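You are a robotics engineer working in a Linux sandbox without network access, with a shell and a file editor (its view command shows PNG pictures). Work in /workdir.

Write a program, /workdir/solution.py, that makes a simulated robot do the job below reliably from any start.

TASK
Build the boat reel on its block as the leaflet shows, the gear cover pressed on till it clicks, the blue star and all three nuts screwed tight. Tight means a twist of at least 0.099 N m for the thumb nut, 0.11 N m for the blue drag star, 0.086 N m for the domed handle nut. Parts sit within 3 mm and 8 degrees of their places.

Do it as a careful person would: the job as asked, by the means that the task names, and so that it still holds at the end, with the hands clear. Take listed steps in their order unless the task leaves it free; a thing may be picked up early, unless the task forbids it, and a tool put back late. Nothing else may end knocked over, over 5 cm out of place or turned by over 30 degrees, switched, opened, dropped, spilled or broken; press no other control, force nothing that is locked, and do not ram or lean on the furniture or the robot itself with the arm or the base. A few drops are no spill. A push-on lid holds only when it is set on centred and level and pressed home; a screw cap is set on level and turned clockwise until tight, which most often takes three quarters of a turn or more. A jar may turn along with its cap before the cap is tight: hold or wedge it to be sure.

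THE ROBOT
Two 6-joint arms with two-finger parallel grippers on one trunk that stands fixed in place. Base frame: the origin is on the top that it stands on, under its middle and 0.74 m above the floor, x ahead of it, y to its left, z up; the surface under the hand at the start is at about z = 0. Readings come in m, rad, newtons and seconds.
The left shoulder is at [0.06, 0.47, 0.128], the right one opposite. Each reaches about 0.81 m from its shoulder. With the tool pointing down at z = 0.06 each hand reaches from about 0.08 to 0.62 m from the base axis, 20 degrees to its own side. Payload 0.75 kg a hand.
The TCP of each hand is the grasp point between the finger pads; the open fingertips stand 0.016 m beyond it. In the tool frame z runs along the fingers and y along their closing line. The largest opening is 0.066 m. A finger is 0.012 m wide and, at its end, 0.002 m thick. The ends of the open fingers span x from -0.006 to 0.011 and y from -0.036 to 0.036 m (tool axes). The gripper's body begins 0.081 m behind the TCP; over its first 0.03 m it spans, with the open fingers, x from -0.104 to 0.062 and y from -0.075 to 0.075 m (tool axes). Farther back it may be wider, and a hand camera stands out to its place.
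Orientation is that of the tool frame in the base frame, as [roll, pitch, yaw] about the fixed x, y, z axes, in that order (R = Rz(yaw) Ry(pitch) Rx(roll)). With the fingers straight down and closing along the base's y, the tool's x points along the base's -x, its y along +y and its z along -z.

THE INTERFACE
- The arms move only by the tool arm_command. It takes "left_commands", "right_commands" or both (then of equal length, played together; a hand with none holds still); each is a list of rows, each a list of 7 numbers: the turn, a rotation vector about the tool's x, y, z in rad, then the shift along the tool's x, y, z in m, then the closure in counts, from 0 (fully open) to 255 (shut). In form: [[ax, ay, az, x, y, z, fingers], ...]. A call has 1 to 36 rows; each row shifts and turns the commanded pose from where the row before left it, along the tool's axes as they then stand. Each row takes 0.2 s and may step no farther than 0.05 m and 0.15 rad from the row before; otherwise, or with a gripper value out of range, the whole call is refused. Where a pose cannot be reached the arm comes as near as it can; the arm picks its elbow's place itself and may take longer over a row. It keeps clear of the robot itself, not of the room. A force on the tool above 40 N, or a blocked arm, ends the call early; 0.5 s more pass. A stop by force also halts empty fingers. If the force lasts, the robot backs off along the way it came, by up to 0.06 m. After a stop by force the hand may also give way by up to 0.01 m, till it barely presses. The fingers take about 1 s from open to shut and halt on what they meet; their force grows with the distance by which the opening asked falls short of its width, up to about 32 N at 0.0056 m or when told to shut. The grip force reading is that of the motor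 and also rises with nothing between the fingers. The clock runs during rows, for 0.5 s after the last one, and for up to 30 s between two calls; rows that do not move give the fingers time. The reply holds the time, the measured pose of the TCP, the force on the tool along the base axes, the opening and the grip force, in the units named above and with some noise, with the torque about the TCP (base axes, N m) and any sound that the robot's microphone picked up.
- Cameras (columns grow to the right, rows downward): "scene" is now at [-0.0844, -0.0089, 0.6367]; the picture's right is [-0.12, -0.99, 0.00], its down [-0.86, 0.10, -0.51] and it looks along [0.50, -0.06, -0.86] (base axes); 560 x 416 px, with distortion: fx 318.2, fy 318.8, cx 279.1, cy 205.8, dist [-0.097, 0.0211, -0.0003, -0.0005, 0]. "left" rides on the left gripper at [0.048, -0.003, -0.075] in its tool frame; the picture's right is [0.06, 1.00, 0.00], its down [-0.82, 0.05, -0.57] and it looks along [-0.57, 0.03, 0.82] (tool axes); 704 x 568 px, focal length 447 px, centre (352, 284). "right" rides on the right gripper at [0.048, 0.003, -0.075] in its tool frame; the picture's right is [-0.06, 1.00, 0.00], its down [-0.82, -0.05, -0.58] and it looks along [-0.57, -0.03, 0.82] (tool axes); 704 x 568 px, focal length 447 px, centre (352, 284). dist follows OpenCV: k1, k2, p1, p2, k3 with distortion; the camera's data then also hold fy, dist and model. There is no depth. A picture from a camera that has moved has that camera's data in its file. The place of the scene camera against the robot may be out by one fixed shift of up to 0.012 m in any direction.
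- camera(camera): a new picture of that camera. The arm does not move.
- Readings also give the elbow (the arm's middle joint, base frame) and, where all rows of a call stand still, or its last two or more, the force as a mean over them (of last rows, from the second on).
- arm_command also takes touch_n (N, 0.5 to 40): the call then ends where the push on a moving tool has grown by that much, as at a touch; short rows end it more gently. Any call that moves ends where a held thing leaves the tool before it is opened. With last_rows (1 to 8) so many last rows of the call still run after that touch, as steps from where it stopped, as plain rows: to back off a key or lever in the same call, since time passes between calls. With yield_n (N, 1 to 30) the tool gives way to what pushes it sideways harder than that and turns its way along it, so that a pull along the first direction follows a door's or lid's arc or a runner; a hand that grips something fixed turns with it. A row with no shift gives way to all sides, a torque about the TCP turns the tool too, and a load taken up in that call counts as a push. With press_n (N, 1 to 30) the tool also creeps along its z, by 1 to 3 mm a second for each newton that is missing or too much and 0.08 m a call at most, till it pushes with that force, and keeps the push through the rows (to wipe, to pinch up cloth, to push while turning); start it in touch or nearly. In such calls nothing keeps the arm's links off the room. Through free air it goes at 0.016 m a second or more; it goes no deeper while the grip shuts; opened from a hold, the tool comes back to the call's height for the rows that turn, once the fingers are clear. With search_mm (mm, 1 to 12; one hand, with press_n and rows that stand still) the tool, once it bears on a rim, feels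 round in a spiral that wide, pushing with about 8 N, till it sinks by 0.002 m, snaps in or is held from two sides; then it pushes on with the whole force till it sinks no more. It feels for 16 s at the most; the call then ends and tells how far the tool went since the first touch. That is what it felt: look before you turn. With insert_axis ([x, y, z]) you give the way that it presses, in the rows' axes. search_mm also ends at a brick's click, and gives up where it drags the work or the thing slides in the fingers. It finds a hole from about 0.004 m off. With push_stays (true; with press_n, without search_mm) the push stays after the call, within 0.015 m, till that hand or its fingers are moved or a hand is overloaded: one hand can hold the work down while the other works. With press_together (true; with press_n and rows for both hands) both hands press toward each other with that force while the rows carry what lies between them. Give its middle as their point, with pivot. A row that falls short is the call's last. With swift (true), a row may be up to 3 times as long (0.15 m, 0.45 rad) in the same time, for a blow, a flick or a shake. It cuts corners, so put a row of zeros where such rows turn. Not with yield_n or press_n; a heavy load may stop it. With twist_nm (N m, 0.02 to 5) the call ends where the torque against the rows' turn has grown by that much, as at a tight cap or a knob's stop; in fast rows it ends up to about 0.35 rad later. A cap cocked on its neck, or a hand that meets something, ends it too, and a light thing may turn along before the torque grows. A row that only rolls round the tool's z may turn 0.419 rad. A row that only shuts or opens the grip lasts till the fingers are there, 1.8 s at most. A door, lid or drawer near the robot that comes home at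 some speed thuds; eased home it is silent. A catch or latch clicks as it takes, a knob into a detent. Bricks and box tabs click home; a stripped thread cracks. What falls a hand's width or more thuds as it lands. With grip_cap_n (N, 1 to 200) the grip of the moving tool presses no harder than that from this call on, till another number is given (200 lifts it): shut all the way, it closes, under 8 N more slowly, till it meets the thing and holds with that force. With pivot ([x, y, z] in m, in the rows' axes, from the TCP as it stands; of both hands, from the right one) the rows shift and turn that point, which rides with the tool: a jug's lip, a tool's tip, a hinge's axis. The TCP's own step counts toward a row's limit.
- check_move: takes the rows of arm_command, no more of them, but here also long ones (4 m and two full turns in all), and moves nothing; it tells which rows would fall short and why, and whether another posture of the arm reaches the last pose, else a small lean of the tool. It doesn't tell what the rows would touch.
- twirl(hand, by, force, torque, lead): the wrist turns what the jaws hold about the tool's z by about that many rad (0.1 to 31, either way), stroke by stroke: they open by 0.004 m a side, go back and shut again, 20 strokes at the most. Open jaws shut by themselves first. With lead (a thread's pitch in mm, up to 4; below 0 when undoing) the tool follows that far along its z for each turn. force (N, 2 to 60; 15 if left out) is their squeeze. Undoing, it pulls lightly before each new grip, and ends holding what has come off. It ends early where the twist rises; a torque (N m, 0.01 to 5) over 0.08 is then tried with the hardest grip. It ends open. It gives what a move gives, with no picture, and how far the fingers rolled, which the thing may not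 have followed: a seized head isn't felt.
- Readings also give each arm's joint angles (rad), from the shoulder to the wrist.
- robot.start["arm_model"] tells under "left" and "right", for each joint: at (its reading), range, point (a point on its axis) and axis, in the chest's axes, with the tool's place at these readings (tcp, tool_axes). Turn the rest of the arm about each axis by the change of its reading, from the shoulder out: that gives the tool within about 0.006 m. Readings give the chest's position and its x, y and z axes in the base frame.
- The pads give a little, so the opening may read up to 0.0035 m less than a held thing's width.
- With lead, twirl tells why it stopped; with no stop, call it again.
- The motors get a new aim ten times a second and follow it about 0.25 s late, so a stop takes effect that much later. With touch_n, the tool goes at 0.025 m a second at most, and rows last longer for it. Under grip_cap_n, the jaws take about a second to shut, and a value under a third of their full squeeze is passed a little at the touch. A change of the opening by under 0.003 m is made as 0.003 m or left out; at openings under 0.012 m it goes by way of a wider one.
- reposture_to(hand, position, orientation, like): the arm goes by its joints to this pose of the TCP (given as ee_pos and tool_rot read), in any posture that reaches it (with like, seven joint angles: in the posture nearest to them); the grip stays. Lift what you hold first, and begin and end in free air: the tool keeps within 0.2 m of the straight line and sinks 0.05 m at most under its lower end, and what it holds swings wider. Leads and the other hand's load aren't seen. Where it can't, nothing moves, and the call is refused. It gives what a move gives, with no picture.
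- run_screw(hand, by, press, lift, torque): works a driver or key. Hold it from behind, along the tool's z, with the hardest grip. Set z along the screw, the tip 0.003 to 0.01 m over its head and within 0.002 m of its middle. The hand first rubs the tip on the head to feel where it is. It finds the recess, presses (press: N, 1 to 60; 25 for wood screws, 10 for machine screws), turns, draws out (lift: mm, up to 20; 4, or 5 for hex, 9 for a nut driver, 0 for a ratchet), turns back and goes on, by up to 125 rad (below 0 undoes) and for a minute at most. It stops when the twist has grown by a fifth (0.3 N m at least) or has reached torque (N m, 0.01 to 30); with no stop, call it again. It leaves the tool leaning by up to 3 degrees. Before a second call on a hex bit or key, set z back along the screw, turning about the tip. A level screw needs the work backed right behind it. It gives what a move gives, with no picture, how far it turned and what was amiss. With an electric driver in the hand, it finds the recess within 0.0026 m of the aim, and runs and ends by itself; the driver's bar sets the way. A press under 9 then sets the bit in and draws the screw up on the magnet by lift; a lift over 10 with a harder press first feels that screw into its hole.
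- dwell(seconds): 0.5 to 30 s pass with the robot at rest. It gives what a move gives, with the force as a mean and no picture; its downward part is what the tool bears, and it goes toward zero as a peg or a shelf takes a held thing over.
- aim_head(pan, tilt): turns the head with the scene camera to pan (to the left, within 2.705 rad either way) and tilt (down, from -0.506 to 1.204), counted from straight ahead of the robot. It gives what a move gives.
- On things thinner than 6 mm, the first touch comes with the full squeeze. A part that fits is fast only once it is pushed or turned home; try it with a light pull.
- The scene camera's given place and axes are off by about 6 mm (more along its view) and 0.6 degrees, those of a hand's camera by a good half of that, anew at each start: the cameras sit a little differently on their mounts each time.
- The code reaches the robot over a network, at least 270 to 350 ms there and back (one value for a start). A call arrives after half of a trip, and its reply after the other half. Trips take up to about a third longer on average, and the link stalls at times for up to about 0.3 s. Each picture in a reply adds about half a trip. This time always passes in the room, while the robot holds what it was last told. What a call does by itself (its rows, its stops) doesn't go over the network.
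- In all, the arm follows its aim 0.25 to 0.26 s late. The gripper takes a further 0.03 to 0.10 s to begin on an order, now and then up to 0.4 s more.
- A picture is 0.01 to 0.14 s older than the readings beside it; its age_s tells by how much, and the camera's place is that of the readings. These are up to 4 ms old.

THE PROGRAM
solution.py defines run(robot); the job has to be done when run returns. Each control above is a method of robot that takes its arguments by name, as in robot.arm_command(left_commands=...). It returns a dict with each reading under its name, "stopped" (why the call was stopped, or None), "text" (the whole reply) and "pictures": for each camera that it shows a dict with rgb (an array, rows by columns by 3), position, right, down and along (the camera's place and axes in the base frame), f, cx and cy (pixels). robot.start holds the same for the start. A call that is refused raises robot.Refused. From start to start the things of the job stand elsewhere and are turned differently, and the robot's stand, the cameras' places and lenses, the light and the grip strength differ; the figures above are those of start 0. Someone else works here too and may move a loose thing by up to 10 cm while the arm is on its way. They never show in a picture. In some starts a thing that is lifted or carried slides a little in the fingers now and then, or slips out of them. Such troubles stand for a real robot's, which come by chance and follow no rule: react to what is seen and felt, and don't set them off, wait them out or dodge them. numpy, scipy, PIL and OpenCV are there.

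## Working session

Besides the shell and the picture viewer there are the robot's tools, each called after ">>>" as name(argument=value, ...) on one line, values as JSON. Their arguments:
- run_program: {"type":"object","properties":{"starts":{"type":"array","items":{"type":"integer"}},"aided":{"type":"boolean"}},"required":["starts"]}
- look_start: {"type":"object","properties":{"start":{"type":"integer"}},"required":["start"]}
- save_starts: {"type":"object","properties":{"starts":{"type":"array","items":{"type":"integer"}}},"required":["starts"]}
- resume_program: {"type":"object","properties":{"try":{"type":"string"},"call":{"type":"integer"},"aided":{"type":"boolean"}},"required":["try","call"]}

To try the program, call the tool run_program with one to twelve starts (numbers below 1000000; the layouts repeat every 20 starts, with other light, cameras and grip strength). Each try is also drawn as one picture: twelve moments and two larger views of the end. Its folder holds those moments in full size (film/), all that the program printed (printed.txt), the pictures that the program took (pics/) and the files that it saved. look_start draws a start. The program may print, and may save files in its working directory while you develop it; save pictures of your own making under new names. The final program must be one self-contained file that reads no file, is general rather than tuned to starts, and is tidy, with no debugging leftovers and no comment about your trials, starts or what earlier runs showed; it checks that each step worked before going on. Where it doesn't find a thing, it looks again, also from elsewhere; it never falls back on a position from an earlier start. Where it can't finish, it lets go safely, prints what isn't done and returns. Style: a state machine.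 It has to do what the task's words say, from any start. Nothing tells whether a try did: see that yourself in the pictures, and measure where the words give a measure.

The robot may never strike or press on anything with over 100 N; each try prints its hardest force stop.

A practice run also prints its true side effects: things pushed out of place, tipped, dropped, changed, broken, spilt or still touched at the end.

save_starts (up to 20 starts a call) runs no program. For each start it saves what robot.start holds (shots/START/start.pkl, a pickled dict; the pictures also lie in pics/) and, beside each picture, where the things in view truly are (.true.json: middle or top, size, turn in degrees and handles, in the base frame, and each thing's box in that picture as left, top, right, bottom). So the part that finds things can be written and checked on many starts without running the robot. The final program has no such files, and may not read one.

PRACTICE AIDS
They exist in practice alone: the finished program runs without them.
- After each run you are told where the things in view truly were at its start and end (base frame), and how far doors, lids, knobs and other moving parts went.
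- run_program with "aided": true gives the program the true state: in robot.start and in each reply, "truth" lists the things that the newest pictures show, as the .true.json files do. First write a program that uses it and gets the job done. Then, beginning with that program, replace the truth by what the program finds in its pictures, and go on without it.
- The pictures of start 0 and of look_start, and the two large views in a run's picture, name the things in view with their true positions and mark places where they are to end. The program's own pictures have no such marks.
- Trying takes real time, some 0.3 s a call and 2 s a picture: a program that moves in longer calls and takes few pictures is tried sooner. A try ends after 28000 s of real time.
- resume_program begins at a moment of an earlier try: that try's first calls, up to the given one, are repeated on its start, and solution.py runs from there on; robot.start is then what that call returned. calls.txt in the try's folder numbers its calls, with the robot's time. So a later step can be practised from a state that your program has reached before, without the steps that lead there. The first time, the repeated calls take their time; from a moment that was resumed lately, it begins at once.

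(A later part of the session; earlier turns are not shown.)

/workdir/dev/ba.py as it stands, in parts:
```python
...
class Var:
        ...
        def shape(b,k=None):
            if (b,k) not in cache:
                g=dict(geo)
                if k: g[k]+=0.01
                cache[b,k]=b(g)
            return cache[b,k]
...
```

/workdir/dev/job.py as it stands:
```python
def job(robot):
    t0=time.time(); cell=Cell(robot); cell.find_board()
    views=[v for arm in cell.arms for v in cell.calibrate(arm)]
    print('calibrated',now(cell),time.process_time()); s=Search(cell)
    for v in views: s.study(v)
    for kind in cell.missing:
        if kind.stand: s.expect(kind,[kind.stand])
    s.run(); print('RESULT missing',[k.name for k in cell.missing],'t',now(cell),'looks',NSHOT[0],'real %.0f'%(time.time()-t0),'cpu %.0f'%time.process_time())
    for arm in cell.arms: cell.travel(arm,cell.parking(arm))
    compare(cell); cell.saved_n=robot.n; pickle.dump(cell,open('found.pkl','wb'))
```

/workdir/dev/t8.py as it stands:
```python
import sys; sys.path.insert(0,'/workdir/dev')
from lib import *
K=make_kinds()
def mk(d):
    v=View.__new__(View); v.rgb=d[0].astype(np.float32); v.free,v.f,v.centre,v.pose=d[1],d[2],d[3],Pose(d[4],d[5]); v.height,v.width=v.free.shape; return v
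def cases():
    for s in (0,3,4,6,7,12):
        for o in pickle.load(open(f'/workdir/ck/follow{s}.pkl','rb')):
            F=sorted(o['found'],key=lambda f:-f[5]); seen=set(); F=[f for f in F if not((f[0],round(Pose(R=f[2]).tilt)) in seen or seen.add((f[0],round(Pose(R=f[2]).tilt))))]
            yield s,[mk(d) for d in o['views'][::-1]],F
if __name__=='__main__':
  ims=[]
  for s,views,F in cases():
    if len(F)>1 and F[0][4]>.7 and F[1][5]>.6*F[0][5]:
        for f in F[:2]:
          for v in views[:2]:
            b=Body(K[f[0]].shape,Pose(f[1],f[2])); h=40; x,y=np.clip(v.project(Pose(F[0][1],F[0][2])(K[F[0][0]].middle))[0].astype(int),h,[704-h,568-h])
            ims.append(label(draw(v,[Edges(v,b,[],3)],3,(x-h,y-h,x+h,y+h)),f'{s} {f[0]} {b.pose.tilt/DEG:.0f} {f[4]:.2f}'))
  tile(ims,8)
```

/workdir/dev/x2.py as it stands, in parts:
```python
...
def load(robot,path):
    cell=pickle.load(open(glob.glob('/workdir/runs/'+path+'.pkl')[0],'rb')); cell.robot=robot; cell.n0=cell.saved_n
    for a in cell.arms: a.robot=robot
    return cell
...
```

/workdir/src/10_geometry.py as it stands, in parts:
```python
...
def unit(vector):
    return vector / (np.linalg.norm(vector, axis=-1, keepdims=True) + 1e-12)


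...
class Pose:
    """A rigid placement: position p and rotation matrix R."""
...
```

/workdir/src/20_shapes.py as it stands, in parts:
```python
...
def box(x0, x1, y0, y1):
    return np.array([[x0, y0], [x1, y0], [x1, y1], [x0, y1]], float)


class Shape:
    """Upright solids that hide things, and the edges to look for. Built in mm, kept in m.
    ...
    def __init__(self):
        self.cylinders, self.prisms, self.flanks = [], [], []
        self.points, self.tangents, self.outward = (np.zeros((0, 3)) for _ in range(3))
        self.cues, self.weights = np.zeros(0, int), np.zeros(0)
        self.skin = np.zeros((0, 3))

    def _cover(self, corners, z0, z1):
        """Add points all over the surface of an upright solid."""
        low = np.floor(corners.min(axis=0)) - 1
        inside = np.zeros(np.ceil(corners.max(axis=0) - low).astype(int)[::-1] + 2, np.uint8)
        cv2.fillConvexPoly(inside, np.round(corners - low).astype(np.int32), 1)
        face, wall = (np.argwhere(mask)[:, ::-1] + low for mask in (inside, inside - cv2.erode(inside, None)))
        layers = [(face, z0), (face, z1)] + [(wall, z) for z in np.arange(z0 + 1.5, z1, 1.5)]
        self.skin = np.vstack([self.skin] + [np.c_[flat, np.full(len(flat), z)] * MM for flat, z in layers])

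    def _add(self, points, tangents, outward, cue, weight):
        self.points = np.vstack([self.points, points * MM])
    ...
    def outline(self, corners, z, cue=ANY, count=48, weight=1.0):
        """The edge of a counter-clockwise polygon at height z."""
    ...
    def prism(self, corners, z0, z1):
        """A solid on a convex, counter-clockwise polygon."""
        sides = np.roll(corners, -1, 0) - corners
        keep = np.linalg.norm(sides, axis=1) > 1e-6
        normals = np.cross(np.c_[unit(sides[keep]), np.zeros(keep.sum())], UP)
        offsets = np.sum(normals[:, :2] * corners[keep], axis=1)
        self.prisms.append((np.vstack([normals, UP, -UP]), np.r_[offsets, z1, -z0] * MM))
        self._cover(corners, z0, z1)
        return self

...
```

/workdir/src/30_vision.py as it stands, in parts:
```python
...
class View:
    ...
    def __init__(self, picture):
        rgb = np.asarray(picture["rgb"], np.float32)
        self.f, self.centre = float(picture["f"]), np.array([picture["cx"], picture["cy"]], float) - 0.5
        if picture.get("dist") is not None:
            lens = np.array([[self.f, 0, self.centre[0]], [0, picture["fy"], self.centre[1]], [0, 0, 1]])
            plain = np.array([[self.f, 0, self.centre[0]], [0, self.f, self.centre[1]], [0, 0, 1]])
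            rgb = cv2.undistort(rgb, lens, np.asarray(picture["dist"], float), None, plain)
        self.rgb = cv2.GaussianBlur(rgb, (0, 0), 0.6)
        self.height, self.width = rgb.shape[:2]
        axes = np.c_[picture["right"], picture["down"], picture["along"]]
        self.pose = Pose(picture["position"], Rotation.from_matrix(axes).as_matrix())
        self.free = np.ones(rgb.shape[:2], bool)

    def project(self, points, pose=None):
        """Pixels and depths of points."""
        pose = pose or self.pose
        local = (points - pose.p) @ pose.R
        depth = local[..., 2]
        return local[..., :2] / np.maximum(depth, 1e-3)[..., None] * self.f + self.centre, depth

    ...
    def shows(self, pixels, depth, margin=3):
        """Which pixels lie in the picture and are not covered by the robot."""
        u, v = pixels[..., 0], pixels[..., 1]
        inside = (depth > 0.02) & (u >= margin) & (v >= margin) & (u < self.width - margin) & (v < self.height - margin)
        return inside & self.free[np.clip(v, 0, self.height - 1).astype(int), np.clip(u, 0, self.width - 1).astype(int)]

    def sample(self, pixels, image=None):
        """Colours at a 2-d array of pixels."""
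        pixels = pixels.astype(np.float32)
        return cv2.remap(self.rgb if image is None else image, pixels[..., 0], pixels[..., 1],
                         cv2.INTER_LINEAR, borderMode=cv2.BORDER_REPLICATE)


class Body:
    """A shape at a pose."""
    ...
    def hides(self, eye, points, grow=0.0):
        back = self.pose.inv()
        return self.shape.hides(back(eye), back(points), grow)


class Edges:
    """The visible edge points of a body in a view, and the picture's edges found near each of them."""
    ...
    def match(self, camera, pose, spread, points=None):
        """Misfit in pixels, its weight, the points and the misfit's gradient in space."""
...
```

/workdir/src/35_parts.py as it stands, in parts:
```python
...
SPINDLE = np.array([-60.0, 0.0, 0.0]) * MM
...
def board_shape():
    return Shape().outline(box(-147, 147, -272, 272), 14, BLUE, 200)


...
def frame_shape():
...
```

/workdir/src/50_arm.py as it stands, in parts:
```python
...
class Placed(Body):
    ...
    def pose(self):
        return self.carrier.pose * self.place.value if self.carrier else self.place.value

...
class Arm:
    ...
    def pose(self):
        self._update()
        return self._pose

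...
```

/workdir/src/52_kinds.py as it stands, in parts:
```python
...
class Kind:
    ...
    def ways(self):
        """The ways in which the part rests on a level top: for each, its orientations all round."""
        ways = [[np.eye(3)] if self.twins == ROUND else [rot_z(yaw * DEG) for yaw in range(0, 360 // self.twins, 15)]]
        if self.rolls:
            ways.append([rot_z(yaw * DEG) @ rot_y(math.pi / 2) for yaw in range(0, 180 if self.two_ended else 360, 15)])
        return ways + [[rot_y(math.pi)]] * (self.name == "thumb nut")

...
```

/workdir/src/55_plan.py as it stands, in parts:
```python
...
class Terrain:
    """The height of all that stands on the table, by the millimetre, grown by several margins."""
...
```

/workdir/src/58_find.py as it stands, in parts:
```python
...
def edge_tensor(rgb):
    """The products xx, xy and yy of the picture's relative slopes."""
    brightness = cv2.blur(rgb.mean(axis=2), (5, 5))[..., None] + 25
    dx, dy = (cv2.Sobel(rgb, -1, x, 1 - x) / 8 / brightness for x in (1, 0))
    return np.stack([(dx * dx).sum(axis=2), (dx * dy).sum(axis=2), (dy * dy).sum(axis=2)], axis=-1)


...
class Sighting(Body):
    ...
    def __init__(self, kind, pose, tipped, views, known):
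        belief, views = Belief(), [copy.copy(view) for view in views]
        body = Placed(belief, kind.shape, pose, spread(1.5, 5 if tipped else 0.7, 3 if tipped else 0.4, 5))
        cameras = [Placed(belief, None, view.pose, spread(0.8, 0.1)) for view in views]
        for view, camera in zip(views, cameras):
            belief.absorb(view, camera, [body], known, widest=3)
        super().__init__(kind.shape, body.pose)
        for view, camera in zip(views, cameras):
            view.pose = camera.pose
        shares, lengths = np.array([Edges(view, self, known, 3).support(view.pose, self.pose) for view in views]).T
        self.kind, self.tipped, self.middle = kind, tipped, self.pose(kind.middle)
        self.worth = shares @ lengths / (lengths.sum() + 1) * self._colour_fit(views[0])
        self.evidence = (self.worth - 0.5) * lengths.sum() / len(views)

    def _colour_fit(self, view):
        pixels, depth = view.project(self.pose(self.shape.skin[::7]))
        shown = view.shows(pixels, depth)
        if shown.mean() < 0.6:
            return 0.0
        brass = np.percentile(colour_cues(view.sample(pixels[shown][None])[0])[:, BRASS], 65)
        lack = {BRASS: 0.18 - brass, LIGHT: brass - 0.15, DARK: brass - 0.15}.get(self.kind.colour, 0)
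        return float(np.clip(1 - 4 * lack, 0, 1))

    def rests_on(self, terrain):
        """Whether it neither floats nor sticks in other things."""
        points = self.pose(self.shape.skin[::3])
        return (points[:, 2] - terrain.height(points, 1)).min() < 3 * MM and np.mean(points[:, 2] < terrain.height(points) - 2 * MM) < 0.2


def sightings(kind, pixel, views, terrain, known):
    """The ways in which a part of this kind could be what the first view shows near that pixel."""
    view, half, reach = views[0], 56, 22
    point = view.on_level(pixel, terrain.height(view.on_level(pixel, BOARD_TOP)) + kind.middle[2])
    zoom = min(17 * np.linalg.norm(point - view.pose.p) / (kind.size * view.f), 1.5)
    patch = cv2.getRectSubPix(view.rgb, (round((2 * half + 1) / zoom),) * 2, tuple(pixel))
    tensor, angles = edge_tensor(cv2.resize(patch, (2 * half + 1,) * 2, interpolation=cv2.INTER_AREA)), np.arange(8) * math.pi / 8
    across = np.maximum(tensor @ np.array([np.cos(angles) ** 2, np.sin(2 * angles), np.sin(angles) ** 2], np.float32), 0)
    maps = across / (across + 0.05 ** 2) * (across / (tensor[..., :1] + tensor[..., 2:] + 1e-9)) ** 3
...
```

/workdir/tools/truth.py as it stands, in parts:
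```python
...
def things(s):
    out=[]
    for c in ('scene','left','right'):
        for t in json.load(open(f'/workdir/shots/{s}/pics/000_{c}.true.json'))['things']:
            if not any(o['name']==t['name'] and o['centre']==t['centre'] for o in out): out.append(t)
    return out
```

View /workdir/pics/m.png

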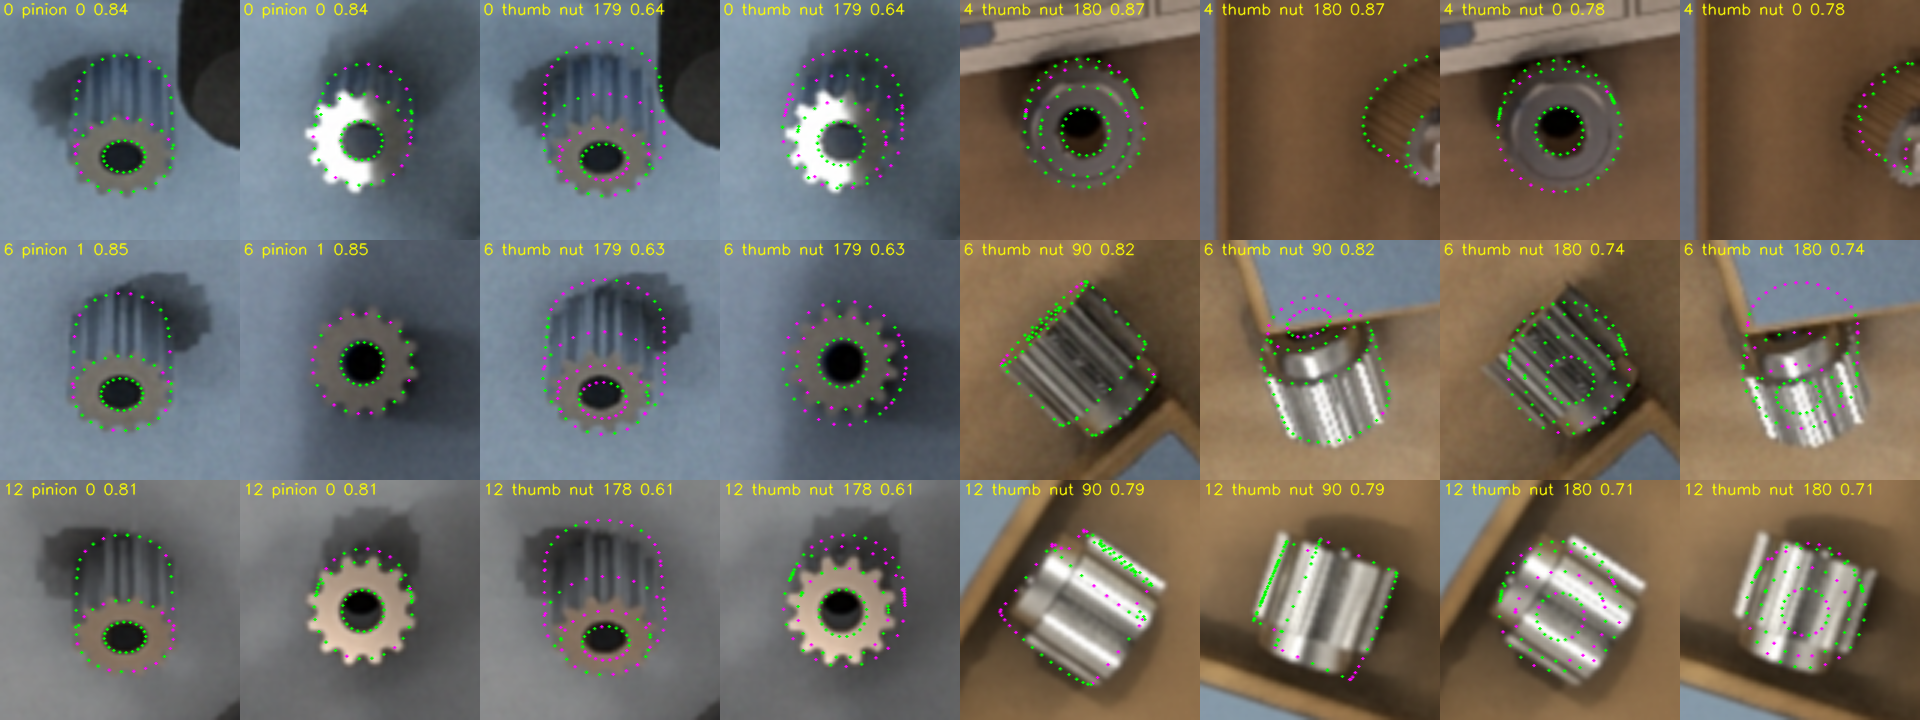

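```bash
cd /workdir && python - <<'E'
p='/workdir/src/20_shapes.py'; s=open(p).read()
s=s.replace("        self.skin = np.zeros((0, 3))\n","        self.skin, self.walls = np.zeros((0, 3)), np.zeros(0, bool)\n")
s=s.replace("for flat, z in layers])\n","for flat, z in layers])\n        self.walls = np.r_[self.walls, np.zeros(2 * len(face), bool), np.ones(len(wall) * (len(layers) - 2), bool)]\n")
s=s.replace('''        """A solid on a convex, counter-clockwise polygon."""
''','''        """A solid on a convex, counter-clockwise polygon."""
        self._cover(corners, z0, z1)
        return self.screen(corners, z0, z1)

    def screen(self, corners, z0, z1):
        """Like a prism, but only to hide things."""
''').replace('''np.r_[offsets, z1, -z0] * MM))
        self._cover(corners, z0, z1)
''','''np.r_[offsets, z1, -z0] * MM))
''')
open(p,'w').write(s)
p='/workdir/src/35_parts.py'; s=open(p).read()
s=s.replace("return Shape().outline(box(-147","return Shape().screen(box(-150, 150, -275, 275), 0, 13.5).outline(box(-147"); open(p,'w').write(s)
p='/workdir/src/30_vision.py'; s=open(p).read()
s=s.replace("self.rgb = cv2.GaussianBlur(rgb, (0, 0), 0.6)","self.rgb = np.round(cv2.GaussianBlur(rgb, (0, 0), 0.6)).astype(np.uint8)")
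s=s.replace('''    def sample(self, pixels, image=None):
        """Colours at a 2-d array of pixels."""
        pixels = pixels.astype(np.float32)
        return cv2.remap(self.rgb if image is None else image, pixels[..., 0], pixels[..., 1],
                         cv2.INTER_LINEAR, borderMode=cv2.BORDER_REPLICATE)
''','''    def sample(self, pixels):
        """Colours at a 2-d array of pixels."""
        u, v = pixels[..., 0].astype(np.float32), pixels[..., 1].astype(np.float32)
        return cv2.remap(self.rgb, u, v, cv2.INTER_LINEAR, borderMode=cv2.BORDER_REPLICATE).astype(np.float32)

    def slopes(self, pixels, ways):
        """The squared relative slope of the picture round each of the pixels, along the way given for it."""
        around = pixels[:, None] + np.array([[0, 0], [1, 0], [-1, 0], [0, 1], [0, -1]])
        ahead, behind = self.sample(around + ways[:, None]), self.sample(around - ways[:, None])
        return np.sum(((ahead - behind) / ((ahead + behind).mean(axis=2, keepdims=True) + 50)) ** 2, axis=2).mean(axis=1)
''')
open(p,'w').write(s)
p='/workdir/src/58_find.py'; s=open(p).read()
s=s.replace("    brightness = cv2.blur(rgb","    rgb = rgb.astype(np.float32)\n    brightness = cv2.blur(rgb")
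a=s.index("        shares, lengths = np.array([Edges"); b=s.index("    def _colour_fit")
s=s[:a]+'''        self.kind, self.tipped, self.middle = kind, tipped, self.pose(kind.middle)
        self.raw = raw = np.array([self._fit(view, known) for view in views])
        lengths, shares, true, flaws = raw.T
        self.worth = shares @ lengths / (lengths.sum() + 1) * self._colour_fit(views[0])
        self.evidence = (self.worth - 0.5) * lengths.sum() / len(views)

    def _fit(self, view, known):
        """How much of its edges the view shows, the share that is found, and the share of its surface that is not plain."""
        edges = Edges(view, self, known, 3)
        if len(edges.points) < 5:
            return 0, 0, 0, 0
        across, along = view.slopes(edges.pixels, edges.normals), view.slopes(edges.pixels, edges.normals[:, ::-1] * [1, -1])
        lengths, found = edges.lengths(), edges.match(view.pose, self.pose, 1.0)[1] / edges.weights / 0.8
        true = found * np.clip(2 * across / (across + along + 1e-9) - 0.5, 0, 1)
        some = slice(None, None, len(self.shape.skin) // 600 + 1)
        points, walls = self.pose(self.shape.skin[some]), self.shape.walls[some]
        pixels, depth = view.project(points)
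        bare = view.shows(pixels, depth) & ~np.any([body.hides(view.pose.p, points, -0.5 * MM) for body in (self, *known)], axis=0)
        bare &= np.linalg.norm(pixels[:, None] - edges.pixels, axis=2).min(axis=1) > 3.5
        flaws = 0
        if bare.any():
            up = unit(view.project(points + 0.1 * MM * self.pose.R[:, 2])[0] - pixels)[bare]
            slope = view.slopes(pixels[bare], up) + ~walls[bare] * view.slopes(pixels[bare], up[:, ::-1] * [1, -1])
            flaws = np.mean(slope / (slope + 0.07 ** 2))
        return lengths.sum(), found @ lengths / lengths.sum(), true @ lengths / lengths.sum(), flaws

'''+s[b:]
open(p,'w').write(s)
E
cat > dev/t9.py <<'E'
from t8 import *; import harness,lib
sys.modules['lib']=lib
out=[]
for s,views,F in cases():
    if str(s) not in sys.argv[1].split(',') or F[0][4]<.7: continue
    cell=pickle.load(open(f'/workdir/runs/030_start{s}/found.pkl','rb')); known=[Body(frame_shape(),Pose(SPINDLE)),Body(board_shape(),Pose())]; ter=Terrain(cell.ground,known[:1])
    for v in views: v.rgb=v.rgb.astype(np.uint8)
    c=Pose(F[0][1],F[0][2])(K[F[0][0]].middle); px=views[0].project(c)[0]+[3,-4]
    S=[x for k in K.values() if not k.stand for x in sightings(k,px,views,ter,known)]
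    out.append((s,F[0],[(x.kind.name,x.pose.p,x.pose.R,x.raw,x._colour_fit(views[0]),x.middle-c) for x in S]))
pickle.dump(out,open(sys.argv[2],'wb'))
E
cat > dev/t10.py <<'E'
import sys; sys.path.insert(0,'/workdir/dev')
from lib import *
for s,F0,S in pickle.load(open('/workdir/ck/g1.pkl','rb'))+pickle.load(open('/workdir/ck/g2.pkl','rb')):
    rows=[]
    for n,p,R,raw,col,d in S:
        L,sh,tr,fl=raw.T; w=L/(L.sum()+1); W=eval(sys.argv[1])*col; rows.append((W,n,Pose(p,R),w@sh,w@tr,w@fl,L.mean()))
    rows.sort(key=lambda r:-r[0]); keep=[]
    for r in rows:
        if not any(k[1]==r[1] and abs(k[2].R[:,2]@r[2].R[:,2])>.9 and (k[2].R[:,2]@r[2].R[:,2]>0 or r[1] not in('thumb nut','domed nut')) for k in keep): keep.append(r)
    print(s,*['%-9s t%3.0f W%.2f (%.2f %.2f f%.2f L%2.0f) |'%(r[1][:9],r[2].tilt/DEG,r[0],*r[3:]) for r in keep[:2]])
E
cd dev; (python t9.py 0,3,4 ../ck/g1.pkl & python t9.py 6,7,12 ../ck/g2.pkl; wait); python t10.py "w@tr-.4*(w@fl)"
```

```text
0 pinion    t  0 W0.56 (0.84 0.63 f0.18 L17) | pinion    t 90 W0.32 (0.65 0.51 f0.46 L13) |
0 gear cove t 21 W0.86 (0.96 0.95 f0.22 L103) | thumb nut t  0 W0.27 (0.52 0.41 f0.36 L35) |
0 domed nut t  0 W0.54 (0.93 0.75 f0.54 L24) | sleeve    t 90 W0.32 (0.65 0.53 f0.53 L21) |
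0 sleeve    t  0 W0.69 (0.94 0.92 f0.57 L19) | domed nut t  0 W0.44 (0.72 0.67 f0.58 L13) |
0 sleeve    t 90 W0.27 (0.41 0.34 f0.18 L17) | domed nut t 90 W0.22 (0.40 0.34 f0.31 L16) |
0 thumb nut t  0 W0.80 (0.87 0.85 f0.10 L26) | thumb nut t 90 W0.37 (0.60 0.50 f0.30 L22) |
0 thumb nut t  0 W0.81 (0.88 0.84 f0.09 L34) | thumb nut t180 W0.33 (0.55 0.49 f0.41 L40) |
0 spool     t  1 W0.76 (0.84 0.83 f0.19 L38) | thumb nut t 90 W0.26 (0.42 0.32 f0.15 L18) |
3 pinion    t  0 W0.59 (0.81 0.67 f0.20 L15) | pinion    t 90 W0.28 (0.57 0.46 f0.47 L11) |
3 sleeve    t  0 W0.82 (0.94 0.94 f0.30 L27) | sleeve    t 90 W0.38 (0.60 0.56 f0.46 L22) |
3 domed nut t  0 W0.55 (0.94 0.81 f0.65 L19) | sleeve    t  0 W0.40 (0.72 0.68 f0.70 L24) |
3 thumb nut t  0 W0.86 (0.96 0.94 f0.19 L29) | thumb nut t179 W0.44 (0.68 0.65 f0.51 L35) |
3 spool     t  0 W0.87 (0.93 0.92 f0.13 L69) | gear cove t  1 W0.19 (0.31 0.27 f0.19 L99) |
3 gear cove t 14 W0.89 (0.96 0.95 f0.14 L99) | spool     t  2 W0.33 (0.50 0.44 f0.30 L62) |
4 domed nut t  0 W0.57 (0.94 0.79 f0.56 L23) | sleeve    t  0 W0.31 (0.64 0.59 f0.71 L32) |
4 sleeve    t  0 W0.79 (0.95 0.94 f0.38 L31) | sleeve    t 89 W0.31 (0.53 0.47 f0.40 L18) |
4 pinion    t  0 W0.50 (0.84 0.59 f0.24 L14) | pinion    t 90 W0.32 (0.66 0.53 f0.50 L12) |
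4 thumb nut t180 W0.57 (0.87 0.83 f0.65 L27) | thumb nut t  0 W0.56 (0.80 0.70 f0.36 L21) |
4 spool     t  1 W0.87 (0.93 0.92 f0.15 L75) | gear cove t  0 W0.24 (0.32 0.30 f0.15 L118) |
4 gear cove t 25 W0.85 (0.94 0.91 f0.17 L85) | thumb nut t179 W0.38 (0.64 0.50 f0.30 L26) |
4 thumb nut t  0 W0.79 (0.89 0.87 f0.20 L26) | thumb nut t180 W0.41 (0.64 0.59 f0.45 L30) |
6 pinion    t  1 W0.51 (0.85 0.62 f0.27 L16) | pinion    t 90 W0.30 (0.64 0.49 f0.47 L14) |
6 spool     t  0 W0.83 (0.94 0.92 f0.21 L70) | gear cove t  0 W0.14 (0.29 0.22 f0.20 L71) |
6 thumb nut t  0 W0.81 (0.89 0.84 f0.08 L35) | thumb nut t 90 W0.38 (0.60 0.49 f0.29 L27) |
6 domed nut t  0 W0.57 (0.93 0.79 f0.56 L10) | domed nut t 90 W0.37 (0.67 0.49 f0.32 L 9) |
6 sleeve    t  0 W0.70 (0.93 0.92 f0.55 L33) | domed nut t 90 W0.32 (0.57 0.47 f0.37 L19) |
6 gear cove t 16 W0.74 (0.81 0.81 f0.17 L87) | domed nut t  1 W0.46 (0.65 0.63 f0.43 L17) |
6 pinion    t 90 W0.53 (0.84 0.66 f0.32 L11) | thumb nut t 91 W0.37 (0.80 0.65 f0.71 L21) |
7 domed nut t  0 W0.62 (0.90 0.88 f0.63 L17) | domed nut t 90 W0.42 (0.71 0.61 f0.47 L16) |
7 pinion    t  0 W0.48 (0.83 0.61 f0.33 L14) | pinion    t 90 W0.31 (0.63 0.53 f0.55 L11) |
7 spool     t  0 W0.85 (0.93 0.93 f0.18 L72) | gear cove t  1 W0.22 (0.33 0.29 f0.19 L103) |
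7 thumb nut t  0 W0.78 (0.89 0.84 f0.14 L35) | thumb nut t179 W0.42 (0.68 0.61 f0.46 L42) |
7 thumb nut t  0 W0.85 (0.89 0.87 f0.05 L32) | thumb nut t180 W0.45 (0.63 0.60 f0.36 L40) |
7 gear cove t 18 W0.85 (0.94 0.93 f0.19 L73) | sleeve    t  1 W0.53 (0.63 0.59 f0.16 L17) |
7 sleeve    t 90 W0.79 (0.88 0.81 f0.03 L17) | domed nut t 90 W0.54 (0.84 0.77 f0.58 L16) |
12 sleeve    t  0 W0.84 (0.94 0.93 f0.22 L39) | domed nut t 90 W0.27 (0.50 0.45 f0.45 L24) |
12 pinion    t  0 W0.50 (0.81 0.61 f0.28 L16) | pinion    t 90 W0.28 (0.61 0.48 f0.50 L13) |
12 sleeve    t 90 W0.28 (0.45 0.34 f0.14 L24) | sleeve    t 90 W0.24 (0.38 0.30 f0.15 L21) |
12 pinion    t 90 W0.55 (0.78 0.64 f0.23 L12) | thumb nut t 89 W0.33 (0.75 0.62 f0.73 L27) |
12 thumb nut t  0 W0.80 (0.84 0.83 f0.08 L36) | thumb nut t180 W0.39 (0.53 0.50 f0.27 L42) |
12 spool     t  0 W0.84 (0.90 0.89 f0.13 L69) | spool     t 90 W0.19 (0.29 0.25 f0.16 L49) |
12 domed nut t  0 W0.56 (0.83 0.78 f0.56 L27) | domed nut t 90 W0.31 (0.65 0.57 f0.64 L24) |
12 gear cove t 21 W0.87 (0.98 0.95 f0.20 L62) | pinion    t 90 W0.42 (0.59 0.55 f0.23 L 6) |
```

```bash
cd /workdir; ls; wc -l src/* dev/*.py; cat solution.py; cat src/00_head.py src/10_geometry.py
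```

```text
ck
dev
pics
runs
shots
solution.py
src
start0
tools
    14 src/00_head.py
    79 src/10_geometry.py
   126 src/20_shapes.py
   161 src/30_vision.py
   126 src/35_parts.py
   118 src/40_belief.py
   306 src/50_arm.py
   138 src/52_kinds.py
   228 src/55_plan.py
   120 src/58_find.py
   141 src/60_cell.py
   128 src/65_search.py
   171 src/70_hand.py
    59 dev/ba.py
    17 dev/fit1.py
    19 dev/fit2.py
    36 dev/fit3.py
    37 dev/fit5.py
    34 dev/fit_fingers.py
    45 dev/harness.py
    10 dev/job.py
    19 dev/kin.py
    49 dev/lib.py
   101 dev/model0.py
    42 dev/model1.py
     8 dev/replay.py
     7 dev/sv.py
    15 dev/t1.py
    10 dev/t10.py
    24 dev/t2.py
    21 dev/t3.py
    14 dev/t4.py
    22 dev/t5.py
    19 dev/t6.py
    14 dev/t7.py
    19 dev/t8.py
    11 dev/t9.py
    18 dev/t_find.py
    40 dev/t_plan.py
    21 dev/t_spots.py
    18 dev/track.py
    14 dev/truthpose.py
    11 dev/views.py
    31 dev/x1.py
    74 dev/x2.py
    31 dev/x3.py
    37 dev/xlib.py
  2803 total
import sys; sys.path.insert(0,'/workdir/dev')
import os; os.environ["OMP_NUM_THREADS"]=os.environ["OPENBLAS_NUM_THREADS"]="1"
import lib, harness
exec(open('/workdir/dev/x3.py').read(),lib.__dict__)
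exec(open('/workdir/dev/job.py').read(),lib.__dict__)
def run(robot):
    sys.stdout=sys.stderr=open("log.txt","w",buffering=1)
    lib.job(harness.Recorder(robot))
import copy
import itertools
import math

import cv2
import numpy as np
from numpy.lib.stride_tricks import sliding_window_view
from scipy.ndimage import maximum_filter1d
from scipy.optimize import linear_sum_assignment
from scipy.spatial.transform import Rotation

MM = 1e-3
DEG = math.pi / 180
UP = np.array([0.0, 0.0, 1.0])
# ---------------------------------------------------------------- geometry

def rot(vector):
    """Rotation matrix of a rotation vector."""
    return cv2.Rodrigues(np.asarray(vector, float))[0]


def rotvec(matrix):
    return Rotation.from_matrix(matrix).as_rotvec()


def rot_x(angle):
    c, s = math.cos(angle), math.sin(angle)
    return np.array([[1, 0, 0], [0, c, -s], [0, s, c]])


def rot_y(angle):
    c, s = math.cos(angle), math.sin(angle)
    return np.array([[c, 0, s], [0, 1, 0], [-s, 0, c]])


def rot_z(angle):
    c, s = math.cos(angle), math.sin(angle)
    return np.array([[c, -s, 0], [s, c, 0], [0, 0, 1]])


def unit(vector):
    return vector / (np.linalg.norm(vector, axis=-1, keepdims=True) + 1e-12)


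def wrap(angle, period=2 * math.pi):
    return (angle + period / 2) % period - period / 2


def turn_between(a, b):
    """The smallest rotation that takes direction a to direction b."""
    axis = np.cross(a, b)
    return rot(unit(axis) * math.atan2(np.linalg.norm(axis), np.dot(a, b)))


class Pose:
    """A rigid placement: position p and rotation matrix R."""

    def __init__(self, p=(0, 0, 0), R=None):
        self.p = np.array(p, float)
        self.R = np.eye(3) if R is None else np.array(R, float)

    def __mul__(self, other):
        return Pose(self.p + self.R @ other.p, self.R @ other.R)

    def __call__(self, points):
        return np.asarray(points, float) @ self.R.T + self.p

    def inv(self):
        return Pose(-self.R.T @ self.p, self.R.T)

    def nudged(self, step):
        """Shifted by step[:3] and turned about its own origin by step[3:], in the outer axes."""
        return Pose(self.p + step[:3], rot(step[3:]) @ self.R)

    def shifted(self, shift):
        return Pose(self.p + shift, self.R)

    def minus(self, other):
        """The step with which other.nudged(step) is this pose."""
        return np.r_[self.p - other.p, rotvec(self.R @ other.R.T)]

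    @property
    def yaw(self):
        return math.atan2(self.R[1, 0] - self.R[0, 1], self.R[0, 0] + self.R[1, 1])

    @property
    def tilt(self):
        return math.acos(np.clip(self.R[2, 2], -1, 1))


def twists_about(point, axes):
    """The twists (shift at the origin, turn) of shifts along the axes and turns about them at point."""
    return np.block([[axes, np.cross(point, axes.T).T], [np.zeros((3, 3)), axes]])
```

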